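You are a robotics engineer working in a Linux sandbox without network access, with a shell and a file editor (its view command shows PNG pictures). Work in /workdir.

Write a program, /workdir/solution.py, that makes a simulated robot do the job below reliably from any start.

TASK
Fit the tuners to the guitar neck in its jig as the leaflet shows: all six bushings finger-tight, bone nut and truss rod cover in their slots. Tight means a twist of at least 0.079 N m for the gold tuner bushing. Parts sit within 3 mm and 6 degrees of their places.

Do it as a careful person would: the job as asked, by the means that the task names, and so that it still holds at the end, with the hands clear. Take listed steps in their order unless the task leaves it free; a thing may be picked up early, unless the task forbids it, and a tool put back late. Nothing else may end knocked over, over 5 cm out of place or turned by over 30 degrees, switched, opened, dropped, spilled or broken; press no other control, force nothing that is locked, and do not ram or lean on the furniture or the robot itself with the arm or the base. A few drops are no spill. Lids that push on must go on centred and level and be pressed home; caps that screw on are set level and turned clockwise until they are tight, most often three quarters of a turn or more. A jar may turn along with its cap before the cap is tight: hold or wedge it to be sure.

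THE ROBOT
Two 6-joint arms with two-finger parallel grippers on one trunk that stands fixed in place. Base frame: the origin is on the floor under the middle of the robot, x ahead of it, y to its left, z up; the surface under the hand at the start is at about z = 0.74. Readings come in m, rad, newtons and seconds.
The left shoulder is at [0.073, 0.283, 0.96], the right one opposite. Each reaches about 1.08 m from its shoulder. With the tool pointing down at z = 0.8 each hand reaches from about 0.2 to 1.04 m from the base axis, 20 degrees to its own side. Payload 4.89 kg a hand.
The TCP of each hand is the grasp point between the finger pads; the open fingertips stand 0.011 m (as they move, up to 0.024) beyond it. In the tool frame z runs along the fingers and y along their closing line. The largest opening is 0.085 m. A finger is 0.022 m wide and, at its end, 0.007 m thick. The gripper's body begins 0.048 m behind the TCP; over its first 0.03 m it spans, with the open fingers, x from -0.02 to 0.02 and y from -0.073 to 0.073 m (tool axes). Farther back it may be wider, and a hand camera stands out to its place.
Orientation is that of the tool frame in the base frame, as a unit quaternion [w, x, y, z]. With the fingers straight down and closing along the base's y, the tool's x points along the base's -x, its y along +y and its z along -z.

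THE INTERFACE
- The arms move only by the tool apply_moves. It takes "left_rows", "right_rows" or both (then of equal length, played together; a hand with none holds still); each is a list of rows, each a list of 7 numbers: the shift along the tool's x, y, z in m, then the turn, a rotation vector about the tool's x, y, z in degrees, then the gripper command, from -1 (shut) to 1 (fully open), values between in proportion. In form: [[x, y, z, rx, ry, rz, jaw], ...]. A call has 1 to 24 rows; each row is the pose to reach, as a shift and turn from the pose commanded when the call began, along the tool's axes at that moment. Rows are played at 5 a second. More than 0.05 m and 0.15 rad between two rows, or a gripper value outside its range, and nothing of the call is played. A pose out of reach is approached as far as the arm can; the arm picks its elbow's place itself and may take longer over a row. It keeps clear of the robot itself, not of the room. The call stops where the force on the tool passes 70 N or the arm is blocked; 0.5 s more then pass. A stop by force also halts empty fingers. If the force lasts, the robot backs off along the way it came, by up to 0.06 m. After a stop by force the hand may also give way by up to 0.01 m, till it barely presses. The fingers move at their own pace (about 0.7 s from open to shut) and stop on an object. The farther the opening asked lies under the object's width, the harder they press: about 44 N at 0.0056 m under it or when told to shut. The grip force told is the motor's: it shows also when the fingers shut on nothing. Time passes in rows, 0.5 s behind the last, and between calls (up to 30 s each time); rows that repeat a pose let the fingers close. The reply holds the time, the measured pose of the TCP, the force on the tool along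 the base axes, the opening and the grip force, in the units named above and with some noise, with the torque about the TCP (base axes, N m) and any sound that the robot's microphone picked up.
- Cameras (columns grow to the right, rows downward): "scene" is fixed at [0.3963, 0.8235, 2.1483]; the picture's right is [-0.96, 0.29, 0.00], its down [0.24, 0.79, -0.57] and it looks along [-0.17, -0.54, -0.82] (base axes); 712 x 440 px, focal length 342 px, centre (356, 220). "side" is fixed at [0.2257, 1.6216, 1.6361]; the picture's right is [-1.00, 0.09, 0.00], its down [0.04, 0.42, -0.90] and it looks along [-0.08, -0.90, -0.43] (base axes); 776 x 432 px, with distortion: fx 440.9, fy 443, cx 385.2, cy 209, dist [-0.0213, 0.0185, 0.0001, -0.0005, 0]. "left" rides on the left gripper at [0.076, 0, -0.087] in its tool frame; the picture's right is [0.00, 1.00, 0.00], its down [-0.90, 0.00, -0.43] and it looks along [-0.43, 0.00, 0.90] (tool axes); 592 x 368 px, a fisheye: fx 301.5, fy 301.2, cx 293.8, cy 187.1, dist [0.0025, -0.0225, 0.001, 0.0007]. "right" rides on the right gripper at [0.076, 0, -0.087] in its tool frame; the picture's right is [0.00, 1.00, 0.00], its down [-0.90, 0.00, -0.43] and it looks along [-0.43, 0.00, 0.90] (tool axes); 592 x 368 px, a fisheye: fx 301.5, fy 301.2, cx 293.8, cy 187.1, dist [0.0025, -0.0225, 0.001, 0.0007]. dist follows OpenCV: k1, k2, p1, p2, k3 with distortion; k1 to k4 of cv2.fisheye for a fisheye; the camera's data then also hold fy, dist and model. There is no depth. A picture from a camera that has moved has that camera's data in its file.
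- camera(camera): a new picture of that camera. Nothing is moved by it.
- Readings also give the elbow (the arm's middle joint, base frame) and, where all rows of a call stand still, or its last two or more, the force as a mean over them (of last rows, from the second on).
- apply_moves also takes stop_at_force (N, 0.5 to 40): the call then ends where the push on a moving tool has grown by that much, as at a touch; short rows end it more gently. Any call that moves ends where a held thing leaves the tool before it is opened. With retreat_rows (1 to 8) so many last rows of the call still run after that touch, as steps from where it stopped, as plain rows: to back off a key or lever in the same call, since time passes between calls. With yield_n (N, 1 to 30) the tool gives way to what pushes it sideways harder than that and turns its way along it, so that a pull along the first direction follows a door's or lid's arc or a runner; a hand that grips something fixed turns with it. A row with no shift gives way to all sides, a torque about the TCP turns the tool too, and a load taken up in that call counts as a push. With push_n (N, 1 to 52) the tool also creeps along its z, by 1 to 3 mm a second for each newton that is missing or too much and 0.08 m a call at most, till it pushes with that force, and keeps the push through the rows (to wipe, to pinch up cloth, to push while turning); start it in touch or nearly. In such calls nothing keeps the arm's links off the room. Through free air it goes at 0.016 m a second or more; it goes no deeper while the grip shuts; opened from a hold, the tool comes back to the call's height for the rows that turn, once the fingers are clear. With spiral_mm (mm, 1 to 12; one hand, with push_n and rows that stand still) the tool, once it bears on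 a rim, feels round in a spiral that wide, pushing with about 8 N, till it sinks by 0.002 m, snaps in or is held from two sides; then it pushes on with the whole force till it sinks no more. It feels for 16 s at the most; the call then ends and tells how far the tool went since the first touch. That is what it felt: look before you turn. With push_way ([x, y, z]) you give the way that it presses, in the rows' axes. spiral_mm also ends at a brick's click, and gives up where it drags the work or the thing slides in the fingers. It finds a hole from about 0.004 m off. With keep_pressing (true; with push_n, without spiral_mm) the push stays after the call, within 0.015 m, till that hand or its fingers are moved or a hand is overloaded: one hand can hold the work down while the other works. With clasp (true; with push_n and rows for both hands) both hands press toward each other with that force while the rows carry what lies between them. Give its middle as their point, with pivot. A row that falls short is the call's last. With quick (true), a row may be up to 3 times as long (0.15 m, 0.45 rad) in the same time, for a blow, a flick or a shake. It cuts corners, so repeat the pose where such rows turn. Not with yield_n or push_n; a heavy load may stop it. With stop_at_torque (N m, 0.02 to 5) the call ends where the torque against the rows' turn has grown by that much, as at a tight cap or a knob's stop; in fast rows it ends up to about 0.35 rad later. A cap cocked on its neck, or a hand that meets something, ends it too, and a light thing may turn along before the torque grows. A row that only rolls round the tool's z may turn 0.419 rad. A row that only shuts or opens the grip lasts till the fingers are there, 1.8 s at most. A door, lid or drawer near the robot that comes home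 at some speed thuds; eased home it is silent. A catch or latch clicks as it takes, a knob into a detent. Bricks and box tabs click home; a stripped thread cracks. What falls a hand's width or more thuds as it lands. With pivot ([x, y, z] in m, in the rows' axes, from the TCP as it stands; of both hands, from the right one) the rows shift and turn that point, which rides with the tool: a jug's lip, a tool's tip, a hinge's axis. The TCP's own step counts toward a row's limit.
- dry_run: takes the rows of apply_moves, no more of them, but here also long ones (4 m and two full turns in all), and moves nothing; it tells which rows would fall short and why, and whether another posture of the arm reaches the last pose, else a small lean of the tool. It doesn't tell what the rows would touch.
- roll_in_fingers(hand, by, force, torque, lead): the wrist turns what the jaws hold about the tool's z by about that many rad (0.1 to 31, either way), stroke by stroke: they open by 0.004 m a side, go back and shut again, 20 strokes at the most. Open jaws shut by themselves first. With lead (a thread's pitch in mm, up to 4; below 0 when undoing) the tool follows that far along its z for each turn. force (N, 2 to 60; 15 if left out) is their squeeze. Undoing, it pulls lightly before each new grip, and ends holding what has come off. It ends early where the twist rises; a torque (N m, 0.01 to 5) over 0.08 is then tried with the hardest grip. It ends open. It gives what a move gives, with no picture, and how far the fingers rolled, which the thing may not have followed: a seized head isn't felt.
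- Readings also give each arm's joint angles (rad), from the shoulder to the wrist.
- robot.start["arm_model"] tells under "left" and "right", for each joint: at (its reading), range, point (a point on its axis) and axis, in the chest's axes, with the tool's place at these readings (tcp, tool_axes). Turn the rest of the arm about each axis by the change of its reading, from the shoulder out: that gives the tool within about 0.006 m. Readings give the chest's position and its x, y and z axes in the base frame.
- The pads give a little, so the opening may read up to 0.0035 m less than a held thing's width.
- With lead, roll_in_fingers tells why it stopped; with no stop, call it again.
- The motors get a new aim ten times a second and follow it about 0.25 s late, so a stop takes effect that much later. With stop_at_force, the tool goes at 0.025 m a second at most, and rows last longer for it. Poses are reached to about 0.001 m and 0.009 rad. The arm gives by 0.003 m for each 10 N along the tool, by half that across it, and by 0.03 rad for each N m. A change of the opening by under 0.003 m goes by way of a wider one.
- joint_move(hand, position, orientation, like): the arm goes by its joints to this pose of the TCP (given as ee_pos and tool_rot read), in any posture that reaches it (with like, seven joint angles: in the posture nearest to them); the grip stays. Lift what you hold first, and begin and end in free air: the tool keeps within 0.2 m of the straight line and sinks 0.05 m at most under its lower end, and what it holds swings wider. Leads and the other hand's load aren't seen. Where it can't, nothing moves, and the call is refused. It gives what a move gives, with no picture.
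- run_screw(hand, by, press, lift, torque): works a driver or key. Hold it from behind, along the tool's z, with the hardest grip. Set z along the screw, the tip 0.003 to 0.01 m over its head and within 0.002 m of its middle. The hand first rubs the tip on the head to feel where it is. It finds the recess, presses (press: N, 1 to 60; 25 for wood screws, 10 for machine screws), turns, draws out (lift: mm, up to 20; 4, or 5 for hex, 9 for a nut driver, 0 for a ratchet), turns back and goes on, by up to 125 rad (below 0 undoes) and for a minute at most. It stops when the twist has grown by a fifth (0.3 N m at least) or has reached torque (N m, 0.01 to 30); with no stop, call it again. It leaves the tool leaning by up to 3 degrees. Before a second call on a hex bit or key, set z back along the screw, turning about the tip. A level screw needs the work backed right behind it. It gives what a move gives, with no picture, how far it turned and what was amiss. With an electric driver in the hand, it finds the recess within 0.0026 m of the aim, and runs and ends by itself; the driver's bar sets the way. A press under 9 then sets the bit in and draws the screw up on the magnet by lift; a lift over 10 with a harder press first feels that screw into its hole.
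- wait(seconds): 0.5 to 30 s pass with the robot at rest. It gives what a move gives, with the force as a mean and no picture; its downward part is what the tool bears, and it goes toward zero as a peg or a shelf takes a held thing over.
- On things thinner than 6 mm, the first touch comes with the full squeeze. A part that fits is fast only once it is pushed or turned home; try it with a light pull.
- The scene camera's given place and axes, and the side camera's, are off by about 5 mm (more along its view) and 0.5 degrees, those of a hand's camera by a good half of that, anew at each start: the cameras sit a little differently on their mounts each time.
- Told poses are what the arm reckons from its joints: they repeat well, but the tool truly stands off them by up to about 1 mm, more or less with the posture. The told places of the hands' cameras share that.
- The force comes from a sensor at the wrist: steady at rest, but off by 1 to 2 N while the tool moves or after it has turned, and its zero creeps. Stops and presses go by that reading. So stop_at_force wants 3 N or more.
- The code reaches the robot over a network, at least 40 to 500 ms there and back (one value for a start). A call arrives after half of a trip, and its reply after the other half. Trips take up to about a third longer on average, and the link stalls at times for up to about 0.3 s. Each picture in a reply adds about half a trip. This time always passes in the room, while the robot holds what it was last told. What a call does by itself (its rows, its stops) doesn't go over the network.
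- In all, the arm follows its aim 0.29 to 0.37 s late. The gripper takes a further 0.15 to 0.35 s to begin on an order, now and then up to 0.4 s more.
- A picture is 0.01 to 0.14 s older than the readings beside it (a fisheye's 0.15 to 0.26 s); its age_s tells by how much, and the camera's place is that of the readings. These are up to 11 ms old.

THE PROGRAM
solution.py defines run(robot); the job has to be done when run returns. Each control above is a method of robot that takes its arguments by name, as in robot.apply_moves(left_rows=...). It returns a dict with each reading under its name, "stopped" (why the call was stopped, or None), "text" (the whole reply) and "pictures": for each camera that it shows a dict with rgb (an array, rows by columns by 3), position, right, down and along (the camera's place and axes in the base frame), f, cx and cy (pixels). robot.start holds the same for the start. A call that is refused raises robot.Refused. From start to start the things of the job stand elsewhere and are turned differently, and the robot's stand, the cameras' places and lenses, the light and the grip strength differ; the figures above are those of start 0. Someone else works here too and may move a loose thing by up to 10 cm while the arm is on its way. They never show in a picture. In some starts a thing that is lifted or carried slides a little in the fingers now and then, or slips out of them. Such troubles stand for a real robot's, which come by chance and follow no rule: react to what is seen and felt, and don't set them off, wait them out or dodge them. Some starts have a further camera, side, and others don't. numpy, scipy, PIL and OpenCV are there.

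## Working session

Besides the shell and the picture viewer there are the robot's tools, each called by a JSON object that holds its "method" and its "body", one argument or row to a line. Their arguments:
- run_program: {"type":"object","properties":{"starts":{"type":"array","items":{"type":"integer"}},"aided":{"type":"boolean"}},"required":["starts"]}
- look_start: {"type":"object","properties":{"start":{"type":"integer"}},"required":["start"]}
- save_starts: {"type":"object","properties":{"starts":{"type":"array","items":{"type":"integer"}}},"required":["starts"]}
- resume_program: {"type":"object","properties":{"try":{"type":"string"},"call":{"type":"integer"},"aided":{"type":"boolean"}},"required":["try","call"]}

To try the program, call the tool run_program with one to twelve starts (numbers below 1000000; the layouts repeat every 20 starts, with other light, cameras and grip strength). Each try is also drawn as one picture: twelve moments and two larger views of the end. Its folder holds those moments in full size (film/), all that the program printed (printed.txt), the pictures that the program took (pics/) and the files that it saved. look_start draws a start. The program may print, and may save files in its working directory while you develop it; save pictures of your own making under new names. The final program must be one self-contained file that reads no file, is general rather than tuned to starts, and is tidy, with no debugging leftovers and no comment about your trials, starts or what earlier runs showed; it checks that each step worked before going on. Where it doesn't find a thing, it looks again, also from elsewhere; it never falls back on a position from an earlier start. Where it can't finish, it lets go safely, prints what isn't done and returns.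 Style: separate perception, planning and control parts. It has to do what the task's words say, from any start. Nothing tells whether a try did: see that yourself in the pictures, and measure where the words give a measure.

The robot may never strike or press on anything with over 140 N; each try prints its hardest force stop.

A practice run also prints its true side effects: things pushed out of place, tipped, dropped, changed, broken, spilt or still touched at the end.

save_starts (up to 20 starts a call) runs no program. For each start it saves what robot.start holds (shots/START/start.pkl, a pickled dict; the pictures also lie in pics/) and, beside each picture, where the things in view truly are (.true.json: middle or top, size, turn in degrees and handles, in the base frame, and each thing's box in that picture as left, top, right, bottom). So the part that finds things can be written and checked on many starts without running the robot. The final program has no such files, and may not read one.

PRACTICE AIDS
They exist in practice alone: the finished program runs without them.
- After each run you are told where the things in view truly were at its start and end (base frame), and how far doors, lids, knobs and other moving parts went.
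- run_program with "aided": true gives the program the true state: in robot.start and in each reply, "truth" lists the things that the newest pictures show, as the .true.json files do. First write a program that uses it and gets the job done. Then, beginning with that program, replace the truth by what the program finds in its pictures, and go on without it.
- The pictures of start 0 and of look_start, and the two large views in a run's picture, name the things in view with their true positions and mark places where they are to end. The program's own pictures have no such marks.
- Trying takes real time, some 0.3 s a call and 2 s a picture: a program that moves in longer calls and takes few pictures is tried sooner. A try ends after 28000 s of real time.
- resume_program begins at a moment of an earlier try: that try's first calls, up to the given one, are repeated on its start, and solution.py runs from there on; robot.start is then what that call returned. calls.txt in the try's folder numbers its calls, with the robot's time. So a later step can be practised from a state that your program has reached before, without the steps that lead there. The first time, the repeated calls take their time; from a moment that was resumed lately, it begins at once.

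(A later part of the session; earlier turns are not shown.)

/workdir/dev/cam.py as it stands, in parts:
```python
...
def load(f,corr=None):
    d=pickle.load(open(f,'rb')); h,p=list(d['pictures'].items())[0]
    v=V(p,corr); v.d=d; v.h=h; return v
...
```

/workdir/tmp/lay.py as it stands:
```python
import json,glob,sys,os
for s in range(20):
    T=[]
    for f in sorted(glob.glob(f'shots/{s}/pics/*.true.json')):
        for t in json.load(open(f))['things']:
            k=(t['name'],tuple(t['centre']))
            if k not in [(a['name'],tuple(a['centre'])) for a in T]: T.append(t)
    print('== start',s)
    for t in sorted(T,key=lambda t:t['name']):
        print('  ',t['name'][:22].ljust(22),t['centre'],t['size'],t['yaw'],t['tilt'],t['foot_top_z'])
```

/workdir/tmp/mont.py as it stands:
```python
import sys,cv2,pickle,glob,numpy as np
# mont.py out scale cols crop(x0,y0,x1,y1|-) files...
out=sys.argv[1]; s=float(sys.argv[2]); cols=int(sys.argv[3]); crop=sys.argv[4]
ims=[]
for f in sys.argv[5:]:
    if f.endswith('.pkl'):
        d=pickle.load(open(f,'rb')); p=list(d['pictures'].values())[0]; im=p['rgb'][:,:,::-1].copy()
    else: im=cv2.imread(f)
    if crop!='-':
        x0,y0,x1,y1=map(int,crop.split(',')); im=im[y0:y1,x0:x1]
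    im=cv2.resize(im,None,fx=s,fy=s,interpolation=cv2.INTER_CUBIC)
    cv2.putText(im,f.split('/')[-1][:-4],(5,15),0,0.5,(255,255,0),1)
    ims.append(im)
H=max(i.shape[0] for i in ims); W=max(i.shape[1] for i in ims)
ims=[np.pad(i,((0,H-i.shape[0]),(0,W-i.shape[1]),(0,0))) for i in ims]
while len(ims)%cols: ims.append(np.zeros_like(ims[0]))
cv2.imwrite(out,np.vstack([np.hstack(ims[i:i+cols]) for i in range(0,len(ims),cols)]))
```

```bash
cd /workdir; python tmp/lay.py | head -120; python - <<'E'
import pickle
d=pickle.load(open('shots/0/start.pkl','rb'))
for k,v in d.items():
    if k!='pictures': print(k, v if k!='truth' else '...')
for k,p in d['pictures'].items(): print(k,{a:b for a,b in p.items() if a!='rgb'})
E
```

```text
== start 0
   cream truss rod cover  [0.787, 0.319, 0.745] [0.038, 0.024, 0.01] 58.0 0 [0.74, 0.75]
   gold tuner bushing     [0.99, 0.352, 0.745] [0.015, 0.015, 0.011] -146.0 0 [0.74, 0.751]
   gold tuner bushing     [0.613, 0.124, 0.755] [0.015, 0.015, 0.011] -104.0 0 [0.75, 0.761]
   gold tuner bushing     [0.793, 0.241, 0.755] [0.015, 0.015, 0.011] 19.0 0 [0.75, 0.761]
   gold tuner bushing     [0.847, 0.289, 0.745] [0.015, 0.015, 0.011] -61.0 0 [0.74, 0.751]
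   gold tuner bushing     [0.923, 0.14, 0.747] [0.015, 0.015, 0.011] 5.0 102 [0.739, 0.756]
   maple guitar neck      [0.624, -0.249, 0.776] [0.642, 0.075, 0.025] -92.0 0 [0.764, 0.789]
   neck board             [0.624, -0.255, 0.752] [0.67, 0.09, 0.024] -92.0 0 [0.74, 0.764]
   slotted bone nut       [0.614, 0.223, 0.758] [0.006, 0.043, 0.009] 0.0 0 [0.754, 0.763]
   tuner                  [0.641, 0.307, 0.76] [0.02, 0.048, 0.04] 45.0 0 [0.74, 0.78]
   tuner                  [0.809, 0.119, 0.77] [0.02, 0.048, 0.04] 60.0 0 [0.75, 0.79]
   tuner                  [0.708, 0.253, 0.77] [0.02, 0.048, 0.04] 52.0 0 [0.75, 0.79]
   tuner                  [0.867, 0.233, 0.77] [0.02, 0.048, 0.04] -90.0 0 [0.75, 0.79]
   tuner                  [0.702, 0.316, 0.76] [0.02, 0.048, 0.04] 24.0 0 [0.74, 0.78]
   tuner                  [0.941, 0.206, 0.76] [0.02, 0.048, 0.04] 135.0 0 [0.74, 0.78]
   tuner jig              [0.8, -0.262, 0.768] [0.67, 0.124, 0.056] -90.0 0 [0.74, 0.796]
== start 1
   cream truss rod cover  [0.461, 0.19, 0.745] [0.038, 0.024, 0.01] -17.0 0 [0.74, 0.75]
   gold tuner bushing     [0.607, 0.308, 0.755] [0.015, 0.015, 0.011] -136.0 0 [0.75, 0.761]
   gold tuner bushing     [0.599, 0.136, 0.745] [0.015, 0.015, 0.011] -98.0 180 [0.74, 0.751]
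   gold tuner bushing     [0.668, 0.318, 0.745] [0.015, 0.015, 0.011] 16.0 0 [0.74, 0.751]
   gold tuner bushing     [0.611, -0.03, 0.745] [0.015, 0.015, 0.011] 169.0 0 [0.74, 0.751]
   gold tuner bushing     [0.757, 0.341, 0.745] [0.015, 0.015, 0.011] 73.0 0 [0.74, 0.751]
   maple guitar neck      [0.519, -0.209, 0.776] [0.642, 0.075, 0.025] -90.0 0 [0.764, 0.789]
   neck board             [0.518, -0.215, 0.752] [0.67, 0.09, 0.024] -90.0 0 [0.74, 0.764]
   red tuner board        [0.65, 0.237, 0.749] [0.146, 0.32, 0.018] -90.0 0 [0.74, 0.758]
   slotted bone nut       [0.514, 0.273, 0.758] [0.006, 0.043, 0.009] 0.0 0 [0.754, 0.763]
   tuner                  [0.758, 0.277, 0.77] [0.02, 0.048, 0.04] 38.0 0 [0.75, 0.79]
   tuner                  [0.621, 0.271, 0.77] [0.02, 0.048, 0.04] 101.0 0 [0.75, 0.79]
   tuner                  [0.844, 0.305, 0.75] [0.02, 0.048, 0.04] -74.0 90 [0.74, 0.76]
   tuner                  [0.847, 0.356, 0.76] [0.02, 0.048, 0.04] 162.0 0 [0.74, 0.78]
   tuner                  [0.526, 0.132, 0.751] [0.02, 0.048, 0.04] 92.0 86 [0.74, 0.763]
   tuner                  [0.581, 0.206, 0.77] [0.02, 0.048, 0.04] 65.0 1 [0.75, 0.791]
== start 2
   cream truss rod cover  [0.679, 0.051, 0.745] [0.038, 0.024, 0.01] -161.0 0 [0.74, 0.75]
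   gold tuner bushing     [0.91, 0.162, 0.745] [0.015, 0.015, 0.011] -161.0 0 [0.74, 0.751]
   gold tuner bushing     [0.532, 0.168, 0.755] [0.015, 0.015, 0.011] -56.0 0 [0.75, 0.761]
   gold tuner bushing     [0.607, 0.237, 0.745] [0.015, 0.015, 0.011] 35.0 0 [0.74, 0.751]
   gold tuner bushing     [0.406, 0.092, 0.745] [0.015, 0.015, 0.011] 38.0 0 [0.74, 0.751]
   gold tuner bushing     [0.735, 0.155, 0.755] [0.015, 0.015, 0.011] -109.0 0 [0.75, 0.761]
   gold tuner bushing     [0.427, 0.172, 0.747] [0.015, 0.015, 0.011] 80.0 94 [0.737, 0.757]
   maple guitar neck      [0.493, -0.387, 0.776] [0.642, 0.075, 0.025] -91.0 0 [0.764, 0.789]
   slotted bone nut       [0.464, 0.173, 0.758] [0.006, 0.043, 0.009] 0.0 0 [0.754, 0.763]
   tuner                  [0.723, 0.272, 0.76] [0.02, 0.048, 0.04] 75.0 0 [0.74, 0.78]
   tuner                  [0.759, 0.008, 0.76] [0.02, 0.048, 0.04] -116.0 0 [0.74, 0.78]
   tuner                  [0.555, 0.233, 0.762] [0.02, 0.048, 0.04] -138.0 23 [0.734, 0.79]
   tuner                  [0.464, 0.074, 0.771] [0.02, 0.048, 0.04] -137.0 6 [0.749, 0.793]
   tuner                  [0.467, 0.268, 0.76] [0.02, 0.048, 0.04] -129.0 0 [0.74, 0.78]
   tuner                  [0.75, -0.094, 0.76] [0.02, 0.048, 0.04] 103.0 0 [0.74, 0.78]
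   tuner jig              [0.65, -0.312, 0.768] [0.67, 0.124, 0.056] -90.0 0 [0.74, 0.796]
== start 3
   cream truss rod cover  [0.566, 0.224, 0.745] [0.038, 0.024, 0.01] -179.0 0 [0.74, 0.75]
   gold tuner bushing     [0.64, 0.368, 0.745] [0.015, 0.015, 0.011] -133.0 0 [0.74, 0.751]
   gold tuner bushing     [0.89, 0.137, 0.745] [0.015, 0.015, 0.011] -51.0 0 [0.74, 0.751]
   gold tuner bushing     [0.573, -0.063, 0.745] [0.015, 0.015, 0.011] -2.0 0 [0.74, 0.751]
   gold tuner bushing     [0.898, 0.328, 0.745] [0.015, 0.015, 0.011] 30.0 0 [0.74, 0.751]
   gold tuner bushing     [0.918, 0.054, 0.745] [0.015, 0.015, 0.011] -102.0 0 [0.74, 0.751]
   gold tuner bushing     [0.972, 0.257, 0.745] [0.015, 0.015, 0.011] 19.0 0 [0.74, 0.751]
   maple guitar neck      [0.662, -0.204, 0.776] [0.642, 0.075, 0.025] -92.0 0 [0.764, 0.789]
   red tuner board        [0.75, 0.237, 0.749] [0.146, 0.32, 0.018] -90.0 0 [0.74, 0.758]
   slotted bone nut       [0.614, 0.273, 0.758] [0.006, 0.043, 0.009] 0.0 0 [0.754, 0.763]
   tuner                  [0.796, 0.317, 0.763] [0.02, 0.048, 0.04] 44.0 8 [0.74, 0.786]
   tuner                  [0.573, 0.296, 0.76] [0.02, 0.048, 0.04] 160.0 0 [0.74, 0.78]
   tuner                  [0.772, 0.249, 0.77] [0.02, 0.048, 0.04] 150.0 0 [0.75, 0.79]
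   tuner                  [0.652, 0.291, 0.77] [0.02, 0.048, 0.04] -13.0 0 [0.75, 0.79]
   tuner                  [0.714, 0.338, 0.76] [0.02, 0.048, 0.04] -156.0 0 [0.74, 0.78]
   tuner                  [0.843, 0.387, 0.76] [0.02, 0.048, 0.04] -178.0 0 [0.74, 0.78]
== start 4
   cream truss rod cover  [0.549, 0.418, 0.745] [0.038, 0.024, 0.01] 30.0 0 [0.74, 0.75]
   gold tuner bushing     [0.471, 0.227, 0.745] [0.015, 0.015, 0.011] 53.0 0 [0.74, 0.751]
   gold tuner bushing     [0.801, 0.219, 0.755] [0.015, 0.015, 0.011] -71.0 0 [0.75, 0.761]
   gold tuner bushing     [0.817, 0.293, 0.747] [0.015, 0.015, 0.011] -86.0 47 [0.736, 0.758]
   gold tuner bushing     [0.506, 0.218, 0.755] [0.015, 0.015, 0.011] 54.0 0 [0.75, 0.761]
   gold tuner bushing     [0.616, 0.174, 0.745] [0.015, 0.015, 0.011] -171.0 0 [0.74, 0.751]
   gold tuner bushing     [0.668, 0.425, 0.745] [0.015, 0.015, 0.011] -115.0 0 [0.74, 0.751]
   maple guitar neck      [0.563, -0.238, 0.776] [0.642, 0.075, 0.025] -89.0 0 [0.764, 0.789]
   neck board             [0.563, -0.244, 0.752] [0.67, 0.09, 0.024] -89.0 0 [0.74, 0.764]
   slotted bone nut       [0.514, 0.323, 0.758] [0.006, 0.043, 0.009] 0.0 0 [0.754, 0.763]
   tuner                  [0.807, 0.39, 0.76] [0.02, 0.048, 0.04] 7.0 0 [0.74, 0.78]
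   tuner                  [0.577, 0.216, 0.77] [0.02, 0.048, 0.04] 82.0 0 [0.75, 0.79]
   tuner                  [0.653, 0.228, 0.77] [0.02, 0.048, 0.04] 87.0 0 [0.75, 0.79]
   tuner                  [0.747, 0.423, 0.76] [0.02, 0.048, 0.04] -94.0 0 [0.74, 0.78]
   tuner                  [0.603, 0.319, 0.77] [0.02, 0.048, 0.04] -107.0 0 [0.75, 0.79]
   tuner                  [0.791, 0.019, 0.76] [0.02, 0.048, 0.04] 13.0 0 [0.74, 0.78]
== start 5
   cream truss rod cover  [0.56, 0.257, 0.745] [0.038, 0.024, 0.01] 178.0 0 [0.74, 0.75]
   gold tuner bushing     [0.569, 0.077, 0.755] [0.015, 0.015, 0.011] -167.0 0 [0.75, 0.761]
   gold tuner bushing     [0.474, -0.054, 0.745] [0.015, 0.015, 0.011] 96.0 0 [0.74, 0.751]
   gold tuner bushing     [0.478, 0.183, 0.745] [0.015, 0.015, 0.011] -90.0 0 [0.74, 0.751]
   gold tuner bushing     [0.823, 0.199, 0.745] [0.015, 0.015, 0.011] -123.0 0 [0.74, 0.751]
   gold tuner bushing     [0.615, 0.072, 0.755] [0.015, 0.015, 0.011] -80.0 0 [0.75, 0.761]
   gold tuner bushing     [0.504, 0.25, 0.745] [0.015, 0.015, 0.011] -98.0 0 [0.74, 0.751]
   maple guitar neck      [0.562, -0.33, 0.776] [0.642, 0.075, 0.025] -92.0 0 [0.764, 0.789]
   red tuner board        [0.65, 0.137, 0.749] [0.146, 0.32, 0.018] -90.0 0 [0.74, 0.758]
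   slotted bone nut       [0.514, 0.173, 0.758] [0.006, 0.043, 0.009] 0.0 0 [0.754, 0.763]
   tuner                  [0.85, 0.093, 0.76] [0.02, 0.048, 0.04] -169.0 0 [0.74, 0.78]
   tuner                  [0.613, 0.244, 0.76] [0.02, 0.048, 0.04] -161.0 0 [0.74, 0.78]
   tuner                  [0.803, 0.019, 0.76] [0.02, 0.048, 0.04] -146.0 0 [0.74, 0.78]
   tuner                  [0.682, 0.14, 0.77] [0.02, 0.048, 0.04] 88.0 0 [0.75, 0.79]
   tuner                  [0.687, 0.093, 0.77] [0.02, 0.048, 0.04] -130.0 0 [0.75, 0.79]
   tuner                  [0.679, 0.233, 0.762] [0.02, 0.048, 0.04] 160.0 22 [0.734, 0.791]
== start 6
   cream truss rod cover  [0.512, 0.215, 0.755] [0.038, 0.024, 0.01] 91.0 0 [0.75, 0.76]
   gold tuner bushing     [0.913, 0.311, 0.745] [0.015, 0.015, 0.011] -41.0 0 [0.74, 0.751]
   gold tuner bushing     [0.475, 0.074, 0.745] [0.015, 0.015, 0.011] 127.0 0 [0.74, 0.751]
   gold tuner bushing     [0.463, -0.08, 0.745] [0.015, 0.015, 0.011] -99.0 0 [0.74, 0.751]
   gold tuner bushing     [0.509, 0.273, 0.755] [0.015, 0.015, 0.011] -68.0 0 [0.75, 0.761]
   gold tuner bushing     [0.612, 0.197, 0.745] [0.015, 0.015, 0.011] 30.0 0 [0.74, 0.751]
   gold tuner bushing     [0.472, 0.181, 0.745] [0.015, 0.015, 0.011] 164.0 0 [0.74, 0.751]
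   maple guitar neck      [0.563, -0.214, 0.776] [0.642, 0.075, 0.025] -90.0 0 [0.764, 0.789]
   neck board             [0.562, -0.22, 0.752] [0.67, 0.09, 0.024] -90.0 0 [0.74, 0.764]
   slotted bone nut       [0.514, 0.323, 0.758] [0.006, 0.043, 0.009] 0.0 0 [0.754, 0.763]
   tuner                  [0.597, 0.333, 0.77] [0.02, 0.048, 0.04] 175.0 0 [0.75, 0.79]
   tuner                  [0.869, 0.345, 0.76] [0.02, 0.048, 0.04] 5.0 0 [0.74, 0.78]
   tuner                  [0.747, 0.389, 0.76] [0.02, 0.048, 0.04] 159.0 0 [0.74, 0.78]
   tuner                  [0.744, 0.29, 0.77] [0.02, 0.048, 0.04] 21.0 0 [0.75, 0.79]
   tuner                  [0.502, 0.4, 0.76] [0.02, 0.048, 0.04] 166.0 0 [0.74, 0.78]
   tuner                  [0.85, 0.359, 0.75] [0.02, 0.048, 0.04] -70.0 90 [0.74, 0.76]
== start 7
stopped None
text time: 0.0
left_ee_pos: [0.5351, 0.3306, 1.0116]
left_tool_rot: [0.0, 0.0, 1.0, 0.0]
left_wrist_force: [0.0, 0.0, 0.0]
left_torque: [0.0, 0.0, 0.0]
left_opening: 0.085
left_finger_force: 0.1
left_joint angles: [-0.094, -0.01, 0.0, 1.923, 1.913, 1.571, -0.094]
left_elbow: [0.0561, 0.4129, 1.3851]
right_ee_pos: [0.5724, -0.2025, 1.0257]
right_tool_rot: [0.0, 0.0, 1.0, 0.0]
right_wrist_force: [0.0, 0.0, 0.0]
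right_torque: [0.0, 0.0, 0.0]
right_opening: 0.085
right_finger_force: 0.1
right_joint angles: [0.159, 0.154, 0.0, 1.709, 1.862, 1.571, 0.157]
right_elbow: [0.1231, -0.4029, 1.38]
chest position: [0.0001, -0.0001, 0.9599]
chest axes: [[1.0, 0.0, 0.0], [0.0, 1.0, 0.0], [0.0, 0.0, 1.0]]
time 0.0
left_ee_pos [0.5351, 0.3306, 1.0116]
left_tool_rot [0.0, 0.0, 1.0, 0.0]
left_wrist_force [0.0, 0.0, 0.0]
left_torque [0.0, 0.0, 0.0]
left_opening 0.085
left_finger_force 0.1
left_joint angles [-0.094, -0.01, 0.0, 1.923, 1.913, 1.571, -0.094]
left_elbow [0.0561, 0.4129, 1.3851]
right_ee_pos [0.5724, -0.2025, 1.0257]
right_tool_rot [0.0, 0.0, 1.0, 0.0]
right_wrist_force [0.0, 0.0, 0.0]
right_torque [0.0, 0.0, 0.0]
right_opening 0.085
right_finger_force 0.1
right_joint angles [0.159, 0.154, 0.0, 1.709, 1.862, 1.571, 0.157]
right_elbow [0.1231, -0.4029, 1.38]
chest position [0.0001, -0.0001, 0.9599]
chest axes [[1.0, 0.0, 0.0], [0.0, 1.0, 0.0], [0.0, 0.0, 1.0]]
arm_model {'left': {'at': [-0.09442, -0.01117, 0.0, 1.9237, 1.91253, 1.5708, -0.09425], 'range': [[-2.96706, 2.96706], [-1.65806, 1.95477], [0.0, 0.0], [0.03491, 2.86234], [-1.15192, 4.76475], [-2.96706, 2.96706], [-3.05433, 3.05433]], 'point': [[0.06, 0.42, 0.0], [0.073, 0.2826, 0.0], [0.073, 0.2826, 0.0], [0.056, 0.4126, 0.425], [0.4236, 0.4474, 0.2936], [0.4356, 0.321, 0.2936], [0.5352, 0.3304, 0.1936]], 'axis': [[0.0, 0.0, -1.0], [-0.0943, 0.9955, 0.0], [0.0, 0.0, 0.0], [-0.0943, 0.9955, 0.0], [0.0943, -0.9955, 0.0], [0.9955, 0.0943, -0.0001], [0.0001, 0.0001, 1.0]], 'slides': [False, False, False, False, False, False, False], 'tcp': [0.5351, 0.3304, 0.0515], 'tool_axes': [[-1.0, -0.0001, 0.0001], [-0.0001, 1.0, -0.0001], [-0.0001, -0.0001, -1.0]]}, 'right': {'at': [0.15813, 0.15272, 0.0, 1.7085, 1.86157, 1.57097, 0.15743],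 'range': [[-2.96706, 2.96706], [-1.65806, 1.95477], [0.0, 0.0], [0.03491, 2.86234], [-1.15192, 4.76475], [-2.96706, 2.96706], [-3.05433, 3.05433]], 'point': [[0.06, -0.42, 0.0], [0.0383, -0.2837, 0.0], [0.0383, -0.2837, 0.0], [0.1228, -0.4029, 0.42], [0.4937, -0.3437, 0.3078], [0.4737, -0.2183, 0.3078], [0.5724, -0.2026, 0.2078]], 'axis': [[0.0, 0.0, 1.0], [-0.1575, 0.9875, 0.0], [0.0, 0.0, 0.0], [-0.1575, 0.9875, 0.0], [0.1575, -0.9875, 0.0], [-0.9875, -0.1575, -0.0002], [0.0002, -0.0001, -1.0]], 'slides': [False, False, False, False, False, False, False], 'tcp': [0.5725, -0.2026, 0.0657], 'tool_axes': [[-1.0, -0.0008, -0.0002], [-0.0008, 1.0, -0.0001], [0.0002, -0.0001, -1.0]]}}
scene {'position': array([0.3963, 0.8235, 2.1483]), 'right': array([-0.9564,  0.2919,  0.    ]), 'down': array([ 0.2407,  0.7885, -0.566 ]), 'along': array([-0.1652, -0.5414, -0.8244]), 'f': 342.3, 'cx': 356.0, 'cy': 220.0, 'age_s': 0.033}
right {'position': array([ 0.4953, -0.2018,  1.1118]), 'right': array([0.001 , 1.    , 0.0012]), 'down': array([ 0.9019, -0.0015,  0.432 ]), 'along': array([ 4.320e-01,  7.000e-04, -9.019e-01]), 'f': 301.5, 'cx': 293.8, 'cy': 187.1, 'fy': 301.2, 'dist': array([ 0.0025, -0.0225,  0.001 ,  0.0007]), 'model': 'fisheye', 'age_s': 0.191}
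left {'position': array([0.458 , 0.331 , 1.0979]), 'right': array([0.0017, 1.    , 0.001 ]), 'down': array([ 0.902 , -0.002 ,  0.4317]), 'along': array([ 4.317e-01,  3.000e-04, -9.020e-01]), 'f': 301.5, 'cx': 293.8, 'cy': 187.1, 'fy': 301.2, 'dist': array([ 0.0025, -0.0225,  0.001 ,  0.0007]), 'model': 'fisheye', 'age_s': 0.197}
side {'position': array([0.2257, 1.6216, 1.6361]), 'right': array([-0.9958,  0.0917,  0.    ]), 'down': array([ 0.039 ,  0.4238, -0.9049]), 'along': array([-0.083 , -0.9011, -0.4256]), 'f': 440.9, 'cx': 385.2, 'cy': 209.0, 'fy': 443.0, 'dist': array([-0.0213,  0.0185,  0.0001, -0.0005,  0.    ]), 'model': 'radial', 'age_s': 0.024}Traceback (most recent call last):
  File "/workdir/tmp/lay.py", line 10, in <module>
    print('  ',t['name'][:22].ljust(22),t['centre'],t['size'],t['yaw'],t['tilt'],t['foot_top_z'])
    ~~~~~^^^^^^^^^^^^^^^^^^^^^^^^^^^^^^^^^^^^^^^^^^^^^^^^^^^^^^^^^^^^^^^^^^^^^^^^^^^^^^^^^^^^^^^^
BrokenPipeError: [Errno 32] Broken pipe
```

View /workdir/start0/pics/000_scene.png

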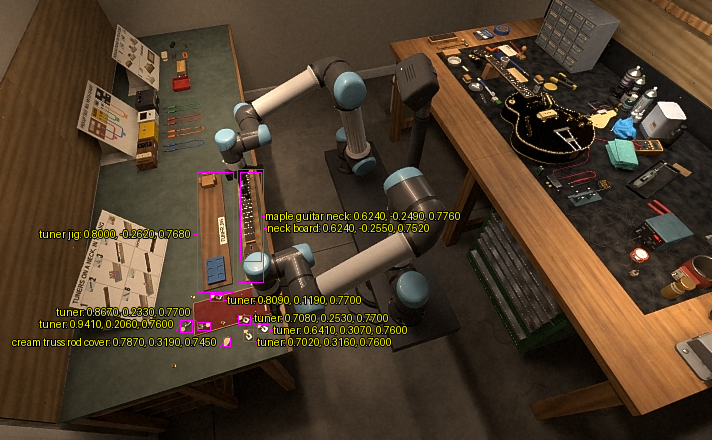

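```bash
cd /workdir; ls runs/004_start0 runs/006_start0 runs/003_start0 | head -100; python tmp/mont.py tmp/a.png 0.8 4 - $(ls runs/004_start0/shot*.pkl | head -16)
```

```text
runs/003_start0:
calls.txt
film
film.png
pics
printed.txt
shot_001_right.pkl
shot_002_right.pkl
shot_003_right.pkl
shot_004_right.pkl
solution.py

runs/004_start0:
calls.txt
film
film.png
pics
printed.txt
shot_001_block_a.pkl
shot_002_block_b.pkl
shot_003_block_c.pkl
shot_004_block_d.pkl
shot_005_head_a.pkl
shot_006_head_b.pkl
shot_007_head_c.pkl
shot_008_head_side.pkl
shot_009_neck_side1.pkl
shot_010_neck_side2.pkl
shot_011_neck_side3.pkl
shot_012_heel.pkl
shot_013_cradle_a.pkl
shot_014_cradle_b.pkl
shot_015_cradle_c.pkl
shot_016_cradle_d.pkl
shot_017_tuner_a.pkl
shot_018_tuner_b.pkl
shot_019_tuner_c.pkl
shot_020_tuner_d.pkl
shot_021_nut_a.pkl
shot_022_nut_b.pkl
shot_023_bush_a.pkl
shot_024_bush_b.pkl
shot_025_head_end.pkl
shot_026_cover_a.pkl
shot_027_cover_b.pkl
shot_028_lying_a.pkl
shot_029_lying_b.pkl
solution.py

runs/006_start0:
calls.txt
film
film.png
pics
printed.txt
shot_001_open85.pkl
shot_002_open40.pkl
shot_003_open20.pkl
shot_004_open0.pkl
shot_005_grip_side.pkl
shot_006_grip_front20.pkl
shot_007_grip_front85.pkl
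shot_008_pre_t.pkl
shot_009_grip_t.pkl
shot_010_over_t.pkl
shot_011_in_t.pkl
shot_012_done_t.pkl
shot_013_cover_held.pkl
shot_014_cover_under.pkl
shot_015_cover_under2.pkl
solution.py
```

View /workdir/tmp/a.png

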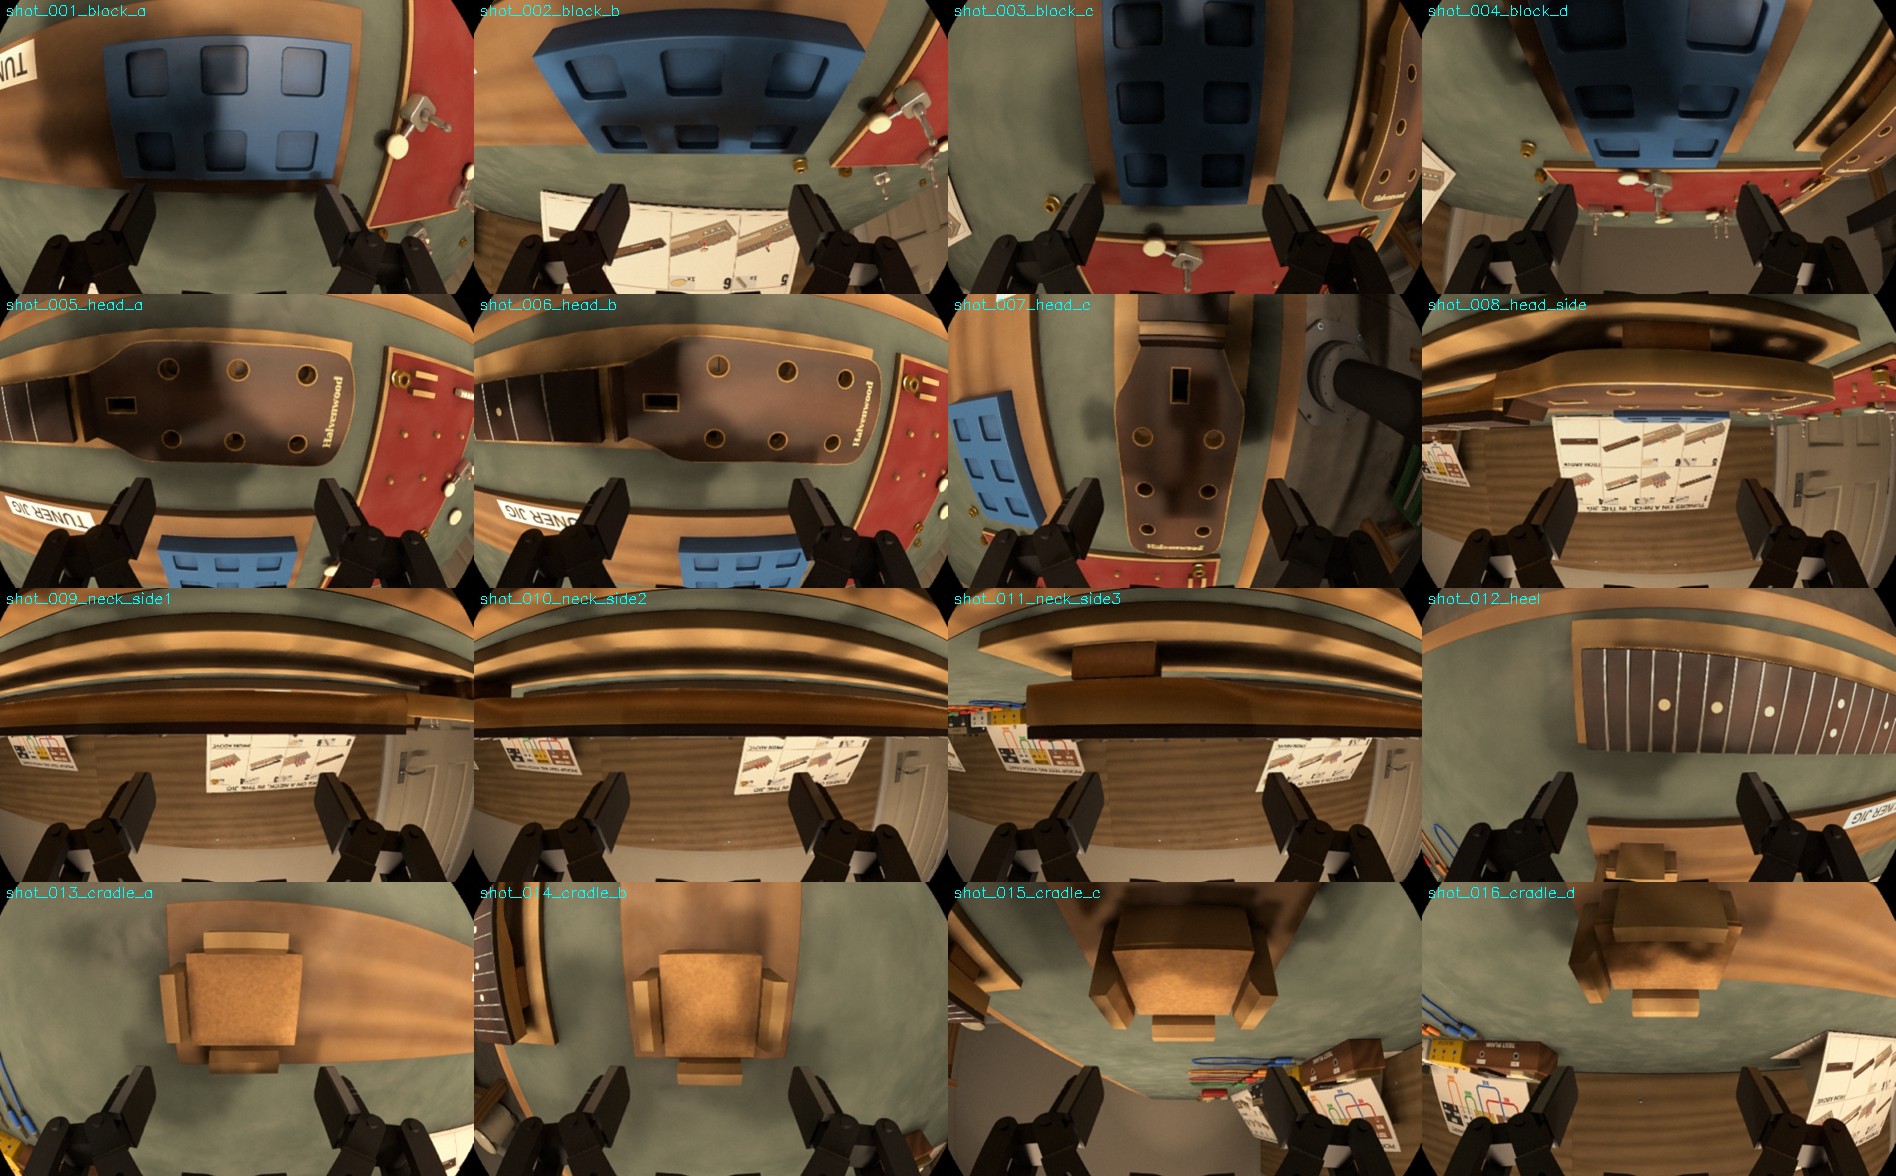

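```bash
cd /workdir; python tmp/mont.py tmp/a.png 0.8 4 - $(ls runs/004_start0/shot*.pkl | tail -13) runs/006_start0/shot_00{8,9}*.pkl runs/006_start0/shot_01{0,1,2,3,4}*.pkl
```

```text
(no output)
```

View /workdir/tmp/a.png

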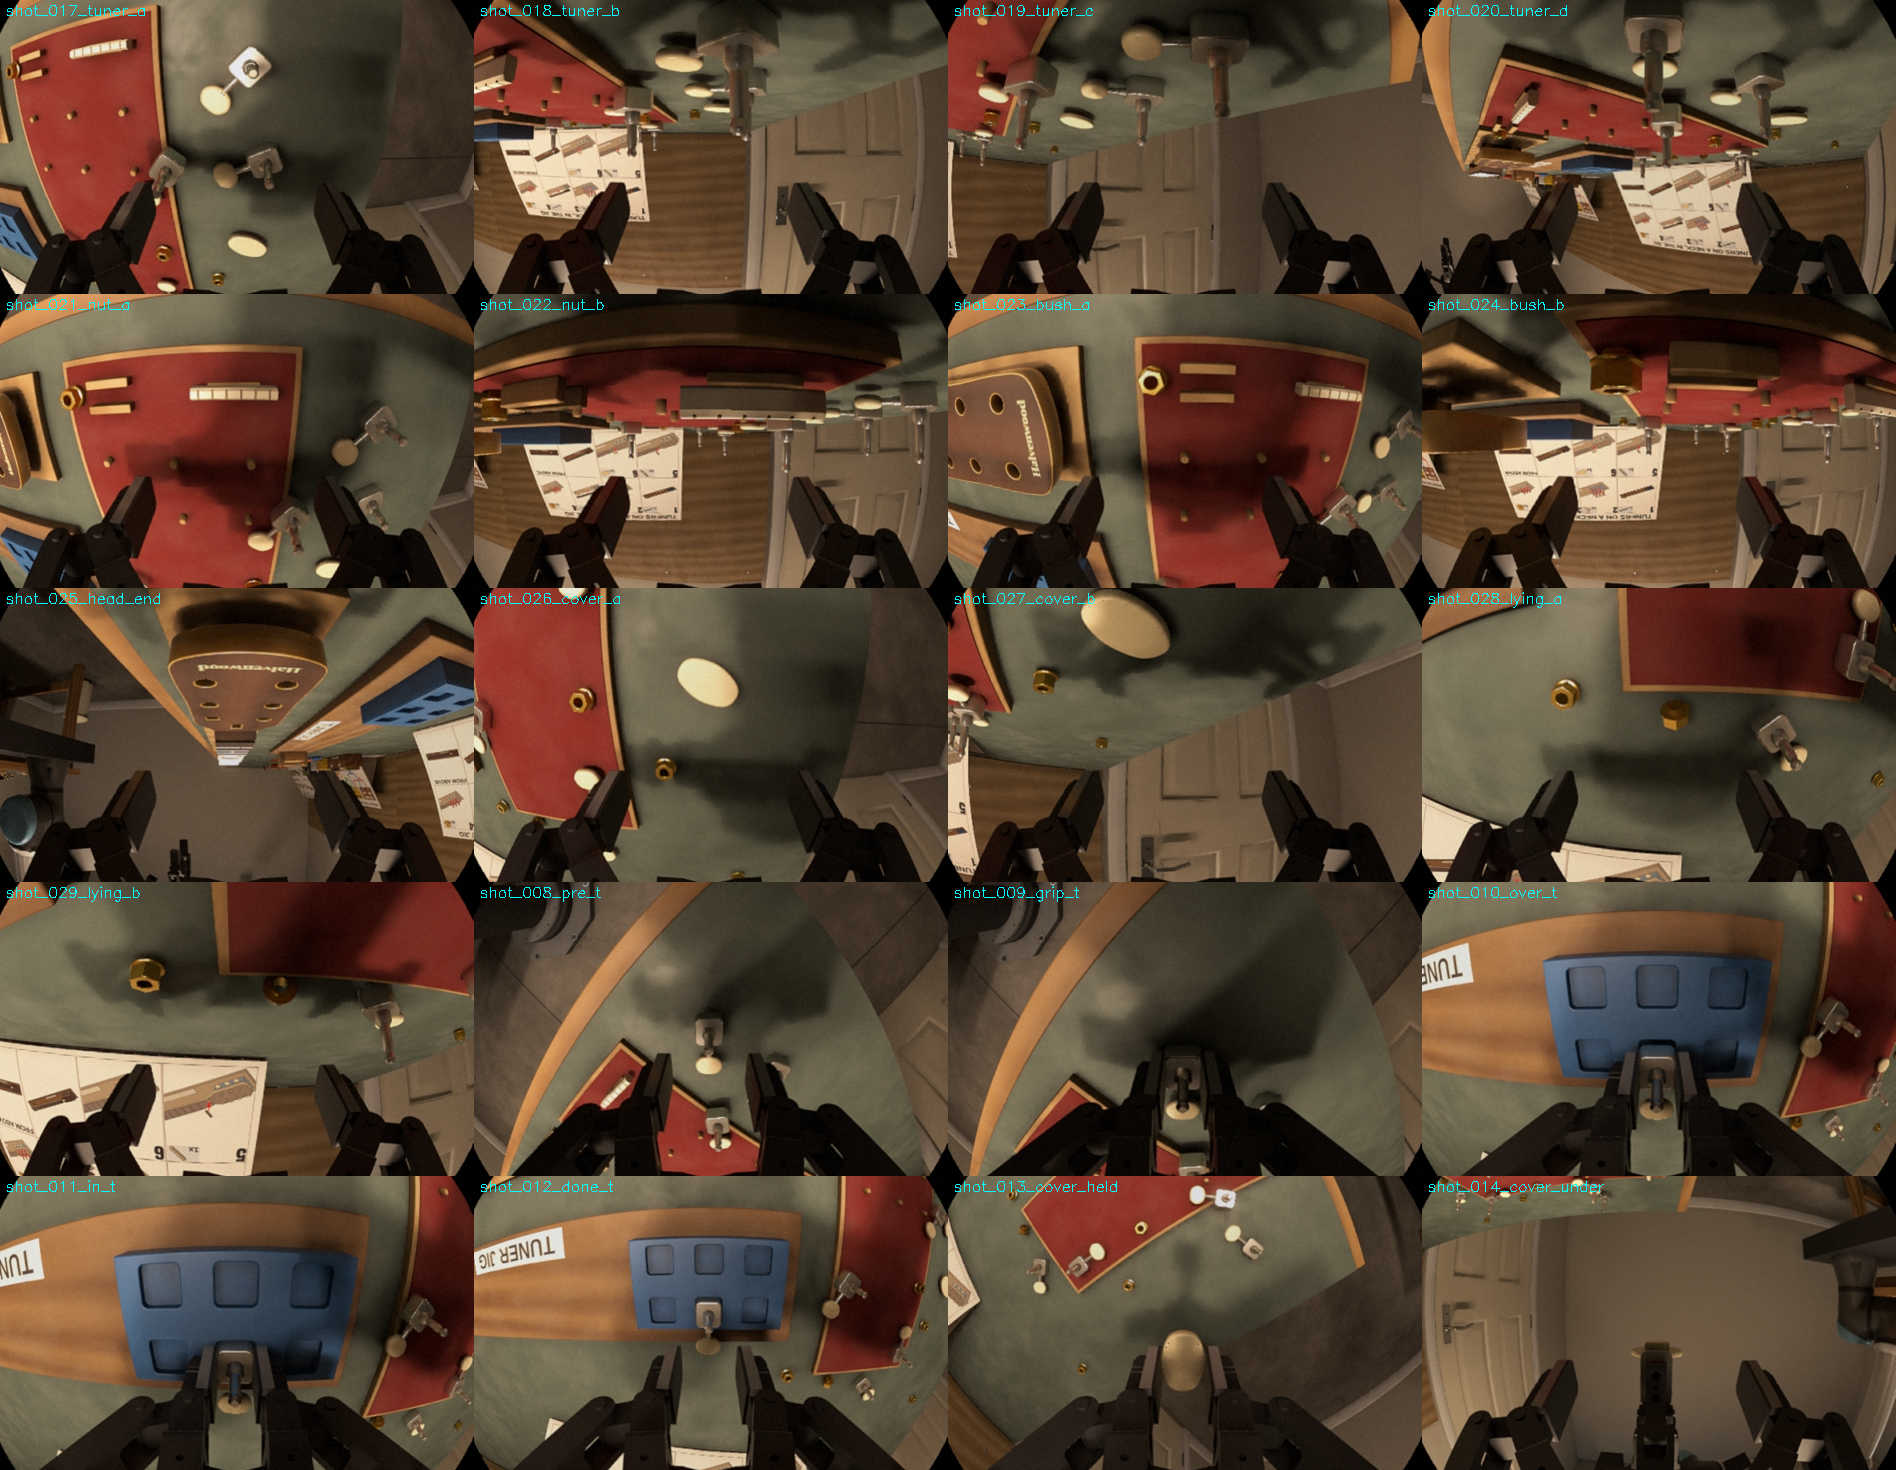

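```bash
mkdir -p /workdir/src && cd /workdir && cat > src/a_geometry.py <<'E'
"""Fits six tuners, the neck, six bushings, the bone nut and the truss rod cover, in the leaflet's order.

Parts of this file: geometry, the shapes of the things, perception, planning, control, and the job itself.
Lengths are in metres unless a name or a comment says otherwise.
"""
import itertools

import cv2
import numpy as np
from scipy.optimize import least_squares
from scipy.spatial import ConvexHull
from scipy.spatial.transform import Rotation

# ======================================================================================================================
# Geometry
# ======================================================================================================================

MM = 0.001
X, Y, Z = np.eye(3)
DOWN = np.diag([-1.0, 1.0, -1.0])  # the tool with its fingers down and its camera toward the robot


def unit(v):
    v = np.asarray(v, float)
    return v / (np.linalg.norm(v, axis=-1, keepdims=True) + 1e-12)


def spin(vector):
    """The rotation matrix of a rotation vector."""
    return cv2.Rodrigues(np.asarray(vector, float))[0]


def turn(axis, degrees):
    return spin(unit(axis) * np.radians(degrees))


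def spin_of(matrix):
    return Rotation.from_matrix(matrix).as_rotvec()


def angle_between(a, b):
    return float(np.degrees(np.arctan2(np.linalg.norm(np.cross(a, b)), np.dot(a, b))))


def swing(a, b):
    """The smallest rotation that takes direction a to direction b."""
    axis = np.cross(a, b)
    return turn(axis if np.linalg.norm(axis) > 1e-9 else X, angle_between(a, b))


def mm(*values):
    return np.array(values, float) * MM


class Pose:
    """A place and an orientation. a @ b chains poses; a(points) takes points out of the frame a."""

    def __init__(self, p=(0, 0, 0), R=np.eye(3)):
        self.p, self.R = np.array(p, float), np.array(R, float)

    def __matmul__(self, other):
        return Pose(self(other.p), self.R @ other.R)

    def __call__(self, points):
        return np.asarray(points, float) @ self.R.T + self.p

    def local(self, points):
        return (np.asarray(points, float) - self.p) @ self.R

    def inverse(self):
        return Pose(-self.p @ self.R, self.R.T)

    def shifted(self, vector):
        return Pose(self.p + vector, self.R)

    def turned(self, matrix, about=None):
        about = self.p if about is None else about
        return Pose(about + matrix @ (self.p - about), matrix @ self.R)

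    def gap(self, other):
        """How far another pose is, in metres and in degrees."""
        return np.linalg.norm(other.p - self.p), np.degrees(np.linalg.norm(spin_of(self.R.T @ other.R)))

    @property
    def yaw(self):
        level = swing(self.R[:, 2], Z) @ self.R
        return float(np.degrees(np.arctan2(level[1, 0], level[0, 0])))

    @property
    def tilt(self):
        return angle_between(self.R[:, 2], Z)


def upright(p, yaw=0.0):
    return Pose(p, turn(Z, yaw))
E
cat > src/e_arm.py <<'E'


class Arm:
    """What one arm can reach, from the model that the robot tells of it."""

    def __init__(self, start, side):
        model = start["arm_model"][side]
        chest = Pose(start["chest position"], np.array(start["chest axes"]).T)
        joints = [i for i, (low, high) in enumerate(model["range"]) if high > low]
        base, shoulder, elbow, wrist, _, hand = chest(np.array(model["point"])[joints])
        axes = np.array(model["axis"])[joints] @ chest.R.T
        across, tcp = axes[1], chest(model["tcp"])
        pivot = chest(model["point"][joints[4]])
        centre = pivot + axes[4] * np.dot(hand - pivot, axes[4])

        def in_plane(v):
            return np.linalg.norm(v - across * np.dot(v, across))

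        self.base = np.array([*base[:2], shoulder[2]])
        self.offset = np.dot(centre - base, across)
        self.tool_length = np.linalg.norm(tcp - centre)
        self.wrist_length = in_plane(centre - wrist)
        self.span = in_plane(elbow - shoulder) + in_plane(wrist - elbow)
        self.roll_limit = np.degrees(model["range"][joints[5]][1])

    def posture(self, tool):
        """The share of its span that the arm uses, its last joint's angle, and the places of its wrist's housings."""
        along = tool.R[:, 2]
        centre = tool.p - self.tool_length * along
        out = centre - self.base
        heading = np.arctan2(out[1], out[0]) - np.arcsin(np.clip(self.offset / np.hypot(*out[:2]), -1, 1))
        across = np.array([-np.sin(heading), np.cos(heading), 0.0])
        link = unit(np.cross(along, across))
        wrist = centre - self.wrist_length * link
        stretch = np.linalg.norm(wrist - self.base - self.offset * across) / self.span
        roll = np.degrees(np.arctan2(np.dot(link, tool.R[:, 1]), -np.dot(link, tool.R[:, 0])))
        return stretch, roll, np.array([centre, wrist, wrist - self.offset * across])

    def reaches(self, tool, spare_roll=8.0):
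        stretch, roll, housings = self.posture(tool)
        return (0.25 < stretch < 0.985 and abs(roll) < self.roll_limit - spare_roll
                and housings[:, 2].min() > TABLE + 0.105)

    def path(self, start, goal, step, step_degrees):
        """Poses along a straight line; the tool rolls the way round that its last joint allows."""
        lean = spin_of(swing(Z, start.R.T @ goal.R[:, 2]))
        rest = spin(lean).T @ start.R.T @ goal.R
        roll = np.degrees(np.arctan2(rest[1, 0], rest[0, 0]))
        roll += 360 * np.round((self.posture(goal)[1] - self.posture(start)[1] - roll) / 360)
        count = max(np.linalg.norm(goal.p - start.p) / step,
                    np.hypot(roll, np.degrees(np.linalg.norm(lean))) / step_degrees * 1.1)
        count = max(1, int(np.ceil(count)))
        return [Pose(start.p + (goal.p - start.p) * t, start.R @ spin(lean * t) @ turn(Z, roll * t))
                for t in np.arange(1, count + 1) / count]
E
cat > /tmp/t.py <<'E'
import pickle,glob
exec(open('src/a_geometry.py').read()); TABLE=0.74
exec(open('src/e_arm.py').read())
st=pickle.load(open('shots/0/start.pkl','rb'))
def P(d,h):
    q=d[h+'_tool_rot']; return Pose(d[h+'_ee_pos'],Rotation.from_quat([*q[1:],q[0]]).as_matrix())
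for h in('left','right'):
    a=Arm(st,h); print(vars(a))
    for f in sorted(glob.glob('runs/005_start0/shot*'+h+'*.pkl'))+sorted(glob.glob('runs/004_start0/shot*.pkl'))[::4]:
        d=pickle.load(open(f,'rb')); s,r,H=a.posture(P(d,h)); q=d[h+'_joint angles']
        print(h,round(s,3),round(np.sqrt(.425**2+.392**2+2*.425*.392*np.cos(q[3]))/.817,3),round(r,1),round(np.degrees(q[6]),1),H[:,2].round(3))
for s in range(20):
    d=pickle.load(open(f'shots/{s}/start.pkl','rb')); print(s,d['chest position'],d['left_ee_pos'],d['right_ee_pos'])
E
python /tmp/t.py
```

```text
{'base': array([0.0601, 0.4199, 0.9599]), 'offset': np.float64(-0.13397357999999998), 'tool_length': np.float64(0.24209001747981954), 'wrist_length': np.float64(0.1000703370697794), 'span': np.float64(0.8169525811641538), 'roll_limit': np.float64(175.00021824019274)}
left 0.753 0.754 -25.0 24.9 [1.068 1.068 1.068]
left 0.739 0.74 -94.4 94.5 [1.069 1.069 1.069]
left 0.729 0.729 -165.1 165.1 [1.068 1.068 1.068]
left 0.614 0.615 -27.6 27.6 [1.035 0.99  0.99 ]
left 0.951 0.951 -16.8 16.8 [1.029 1.084 1.084]
left 0.876 0.876 -39.0 39.0 [1.038 1.069 1.069]
left 0.647 0.647 -14.9 14.9 [1.037 1.024 1.024]
left 0.754 0.754 44.3 -44.2 [1.069 1.069 1.069]
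left 0.74 0.74 113.7 -113.7 [1.068 1.068 1.068]
left 0.882 0.882 37.7 -37.6 [1.146 1.174 1.174]
left 0.882 0.882 -21.0 21.0 [1.147 1.179 1.179]Traceback (most recent call last):
  File "/tmp/t.py", line 10, in <module>
    d=pickle.load(open(f,'rb')); s,r,H=a.posture(P(d,h)); q=d[h+'_joint angles']
                                                 ~^^^^^
  File "/tmp/t.py", line 6, in P
    q=d[h+'_tool_rot']; return Pose(d[h+'_ee_pos'],Rotation.from_quat([*q[1:],q[0]]).as_matrix())
      ~^^^^^^^^^^^^^^^
KeyError: 'left_tool_rot'
```

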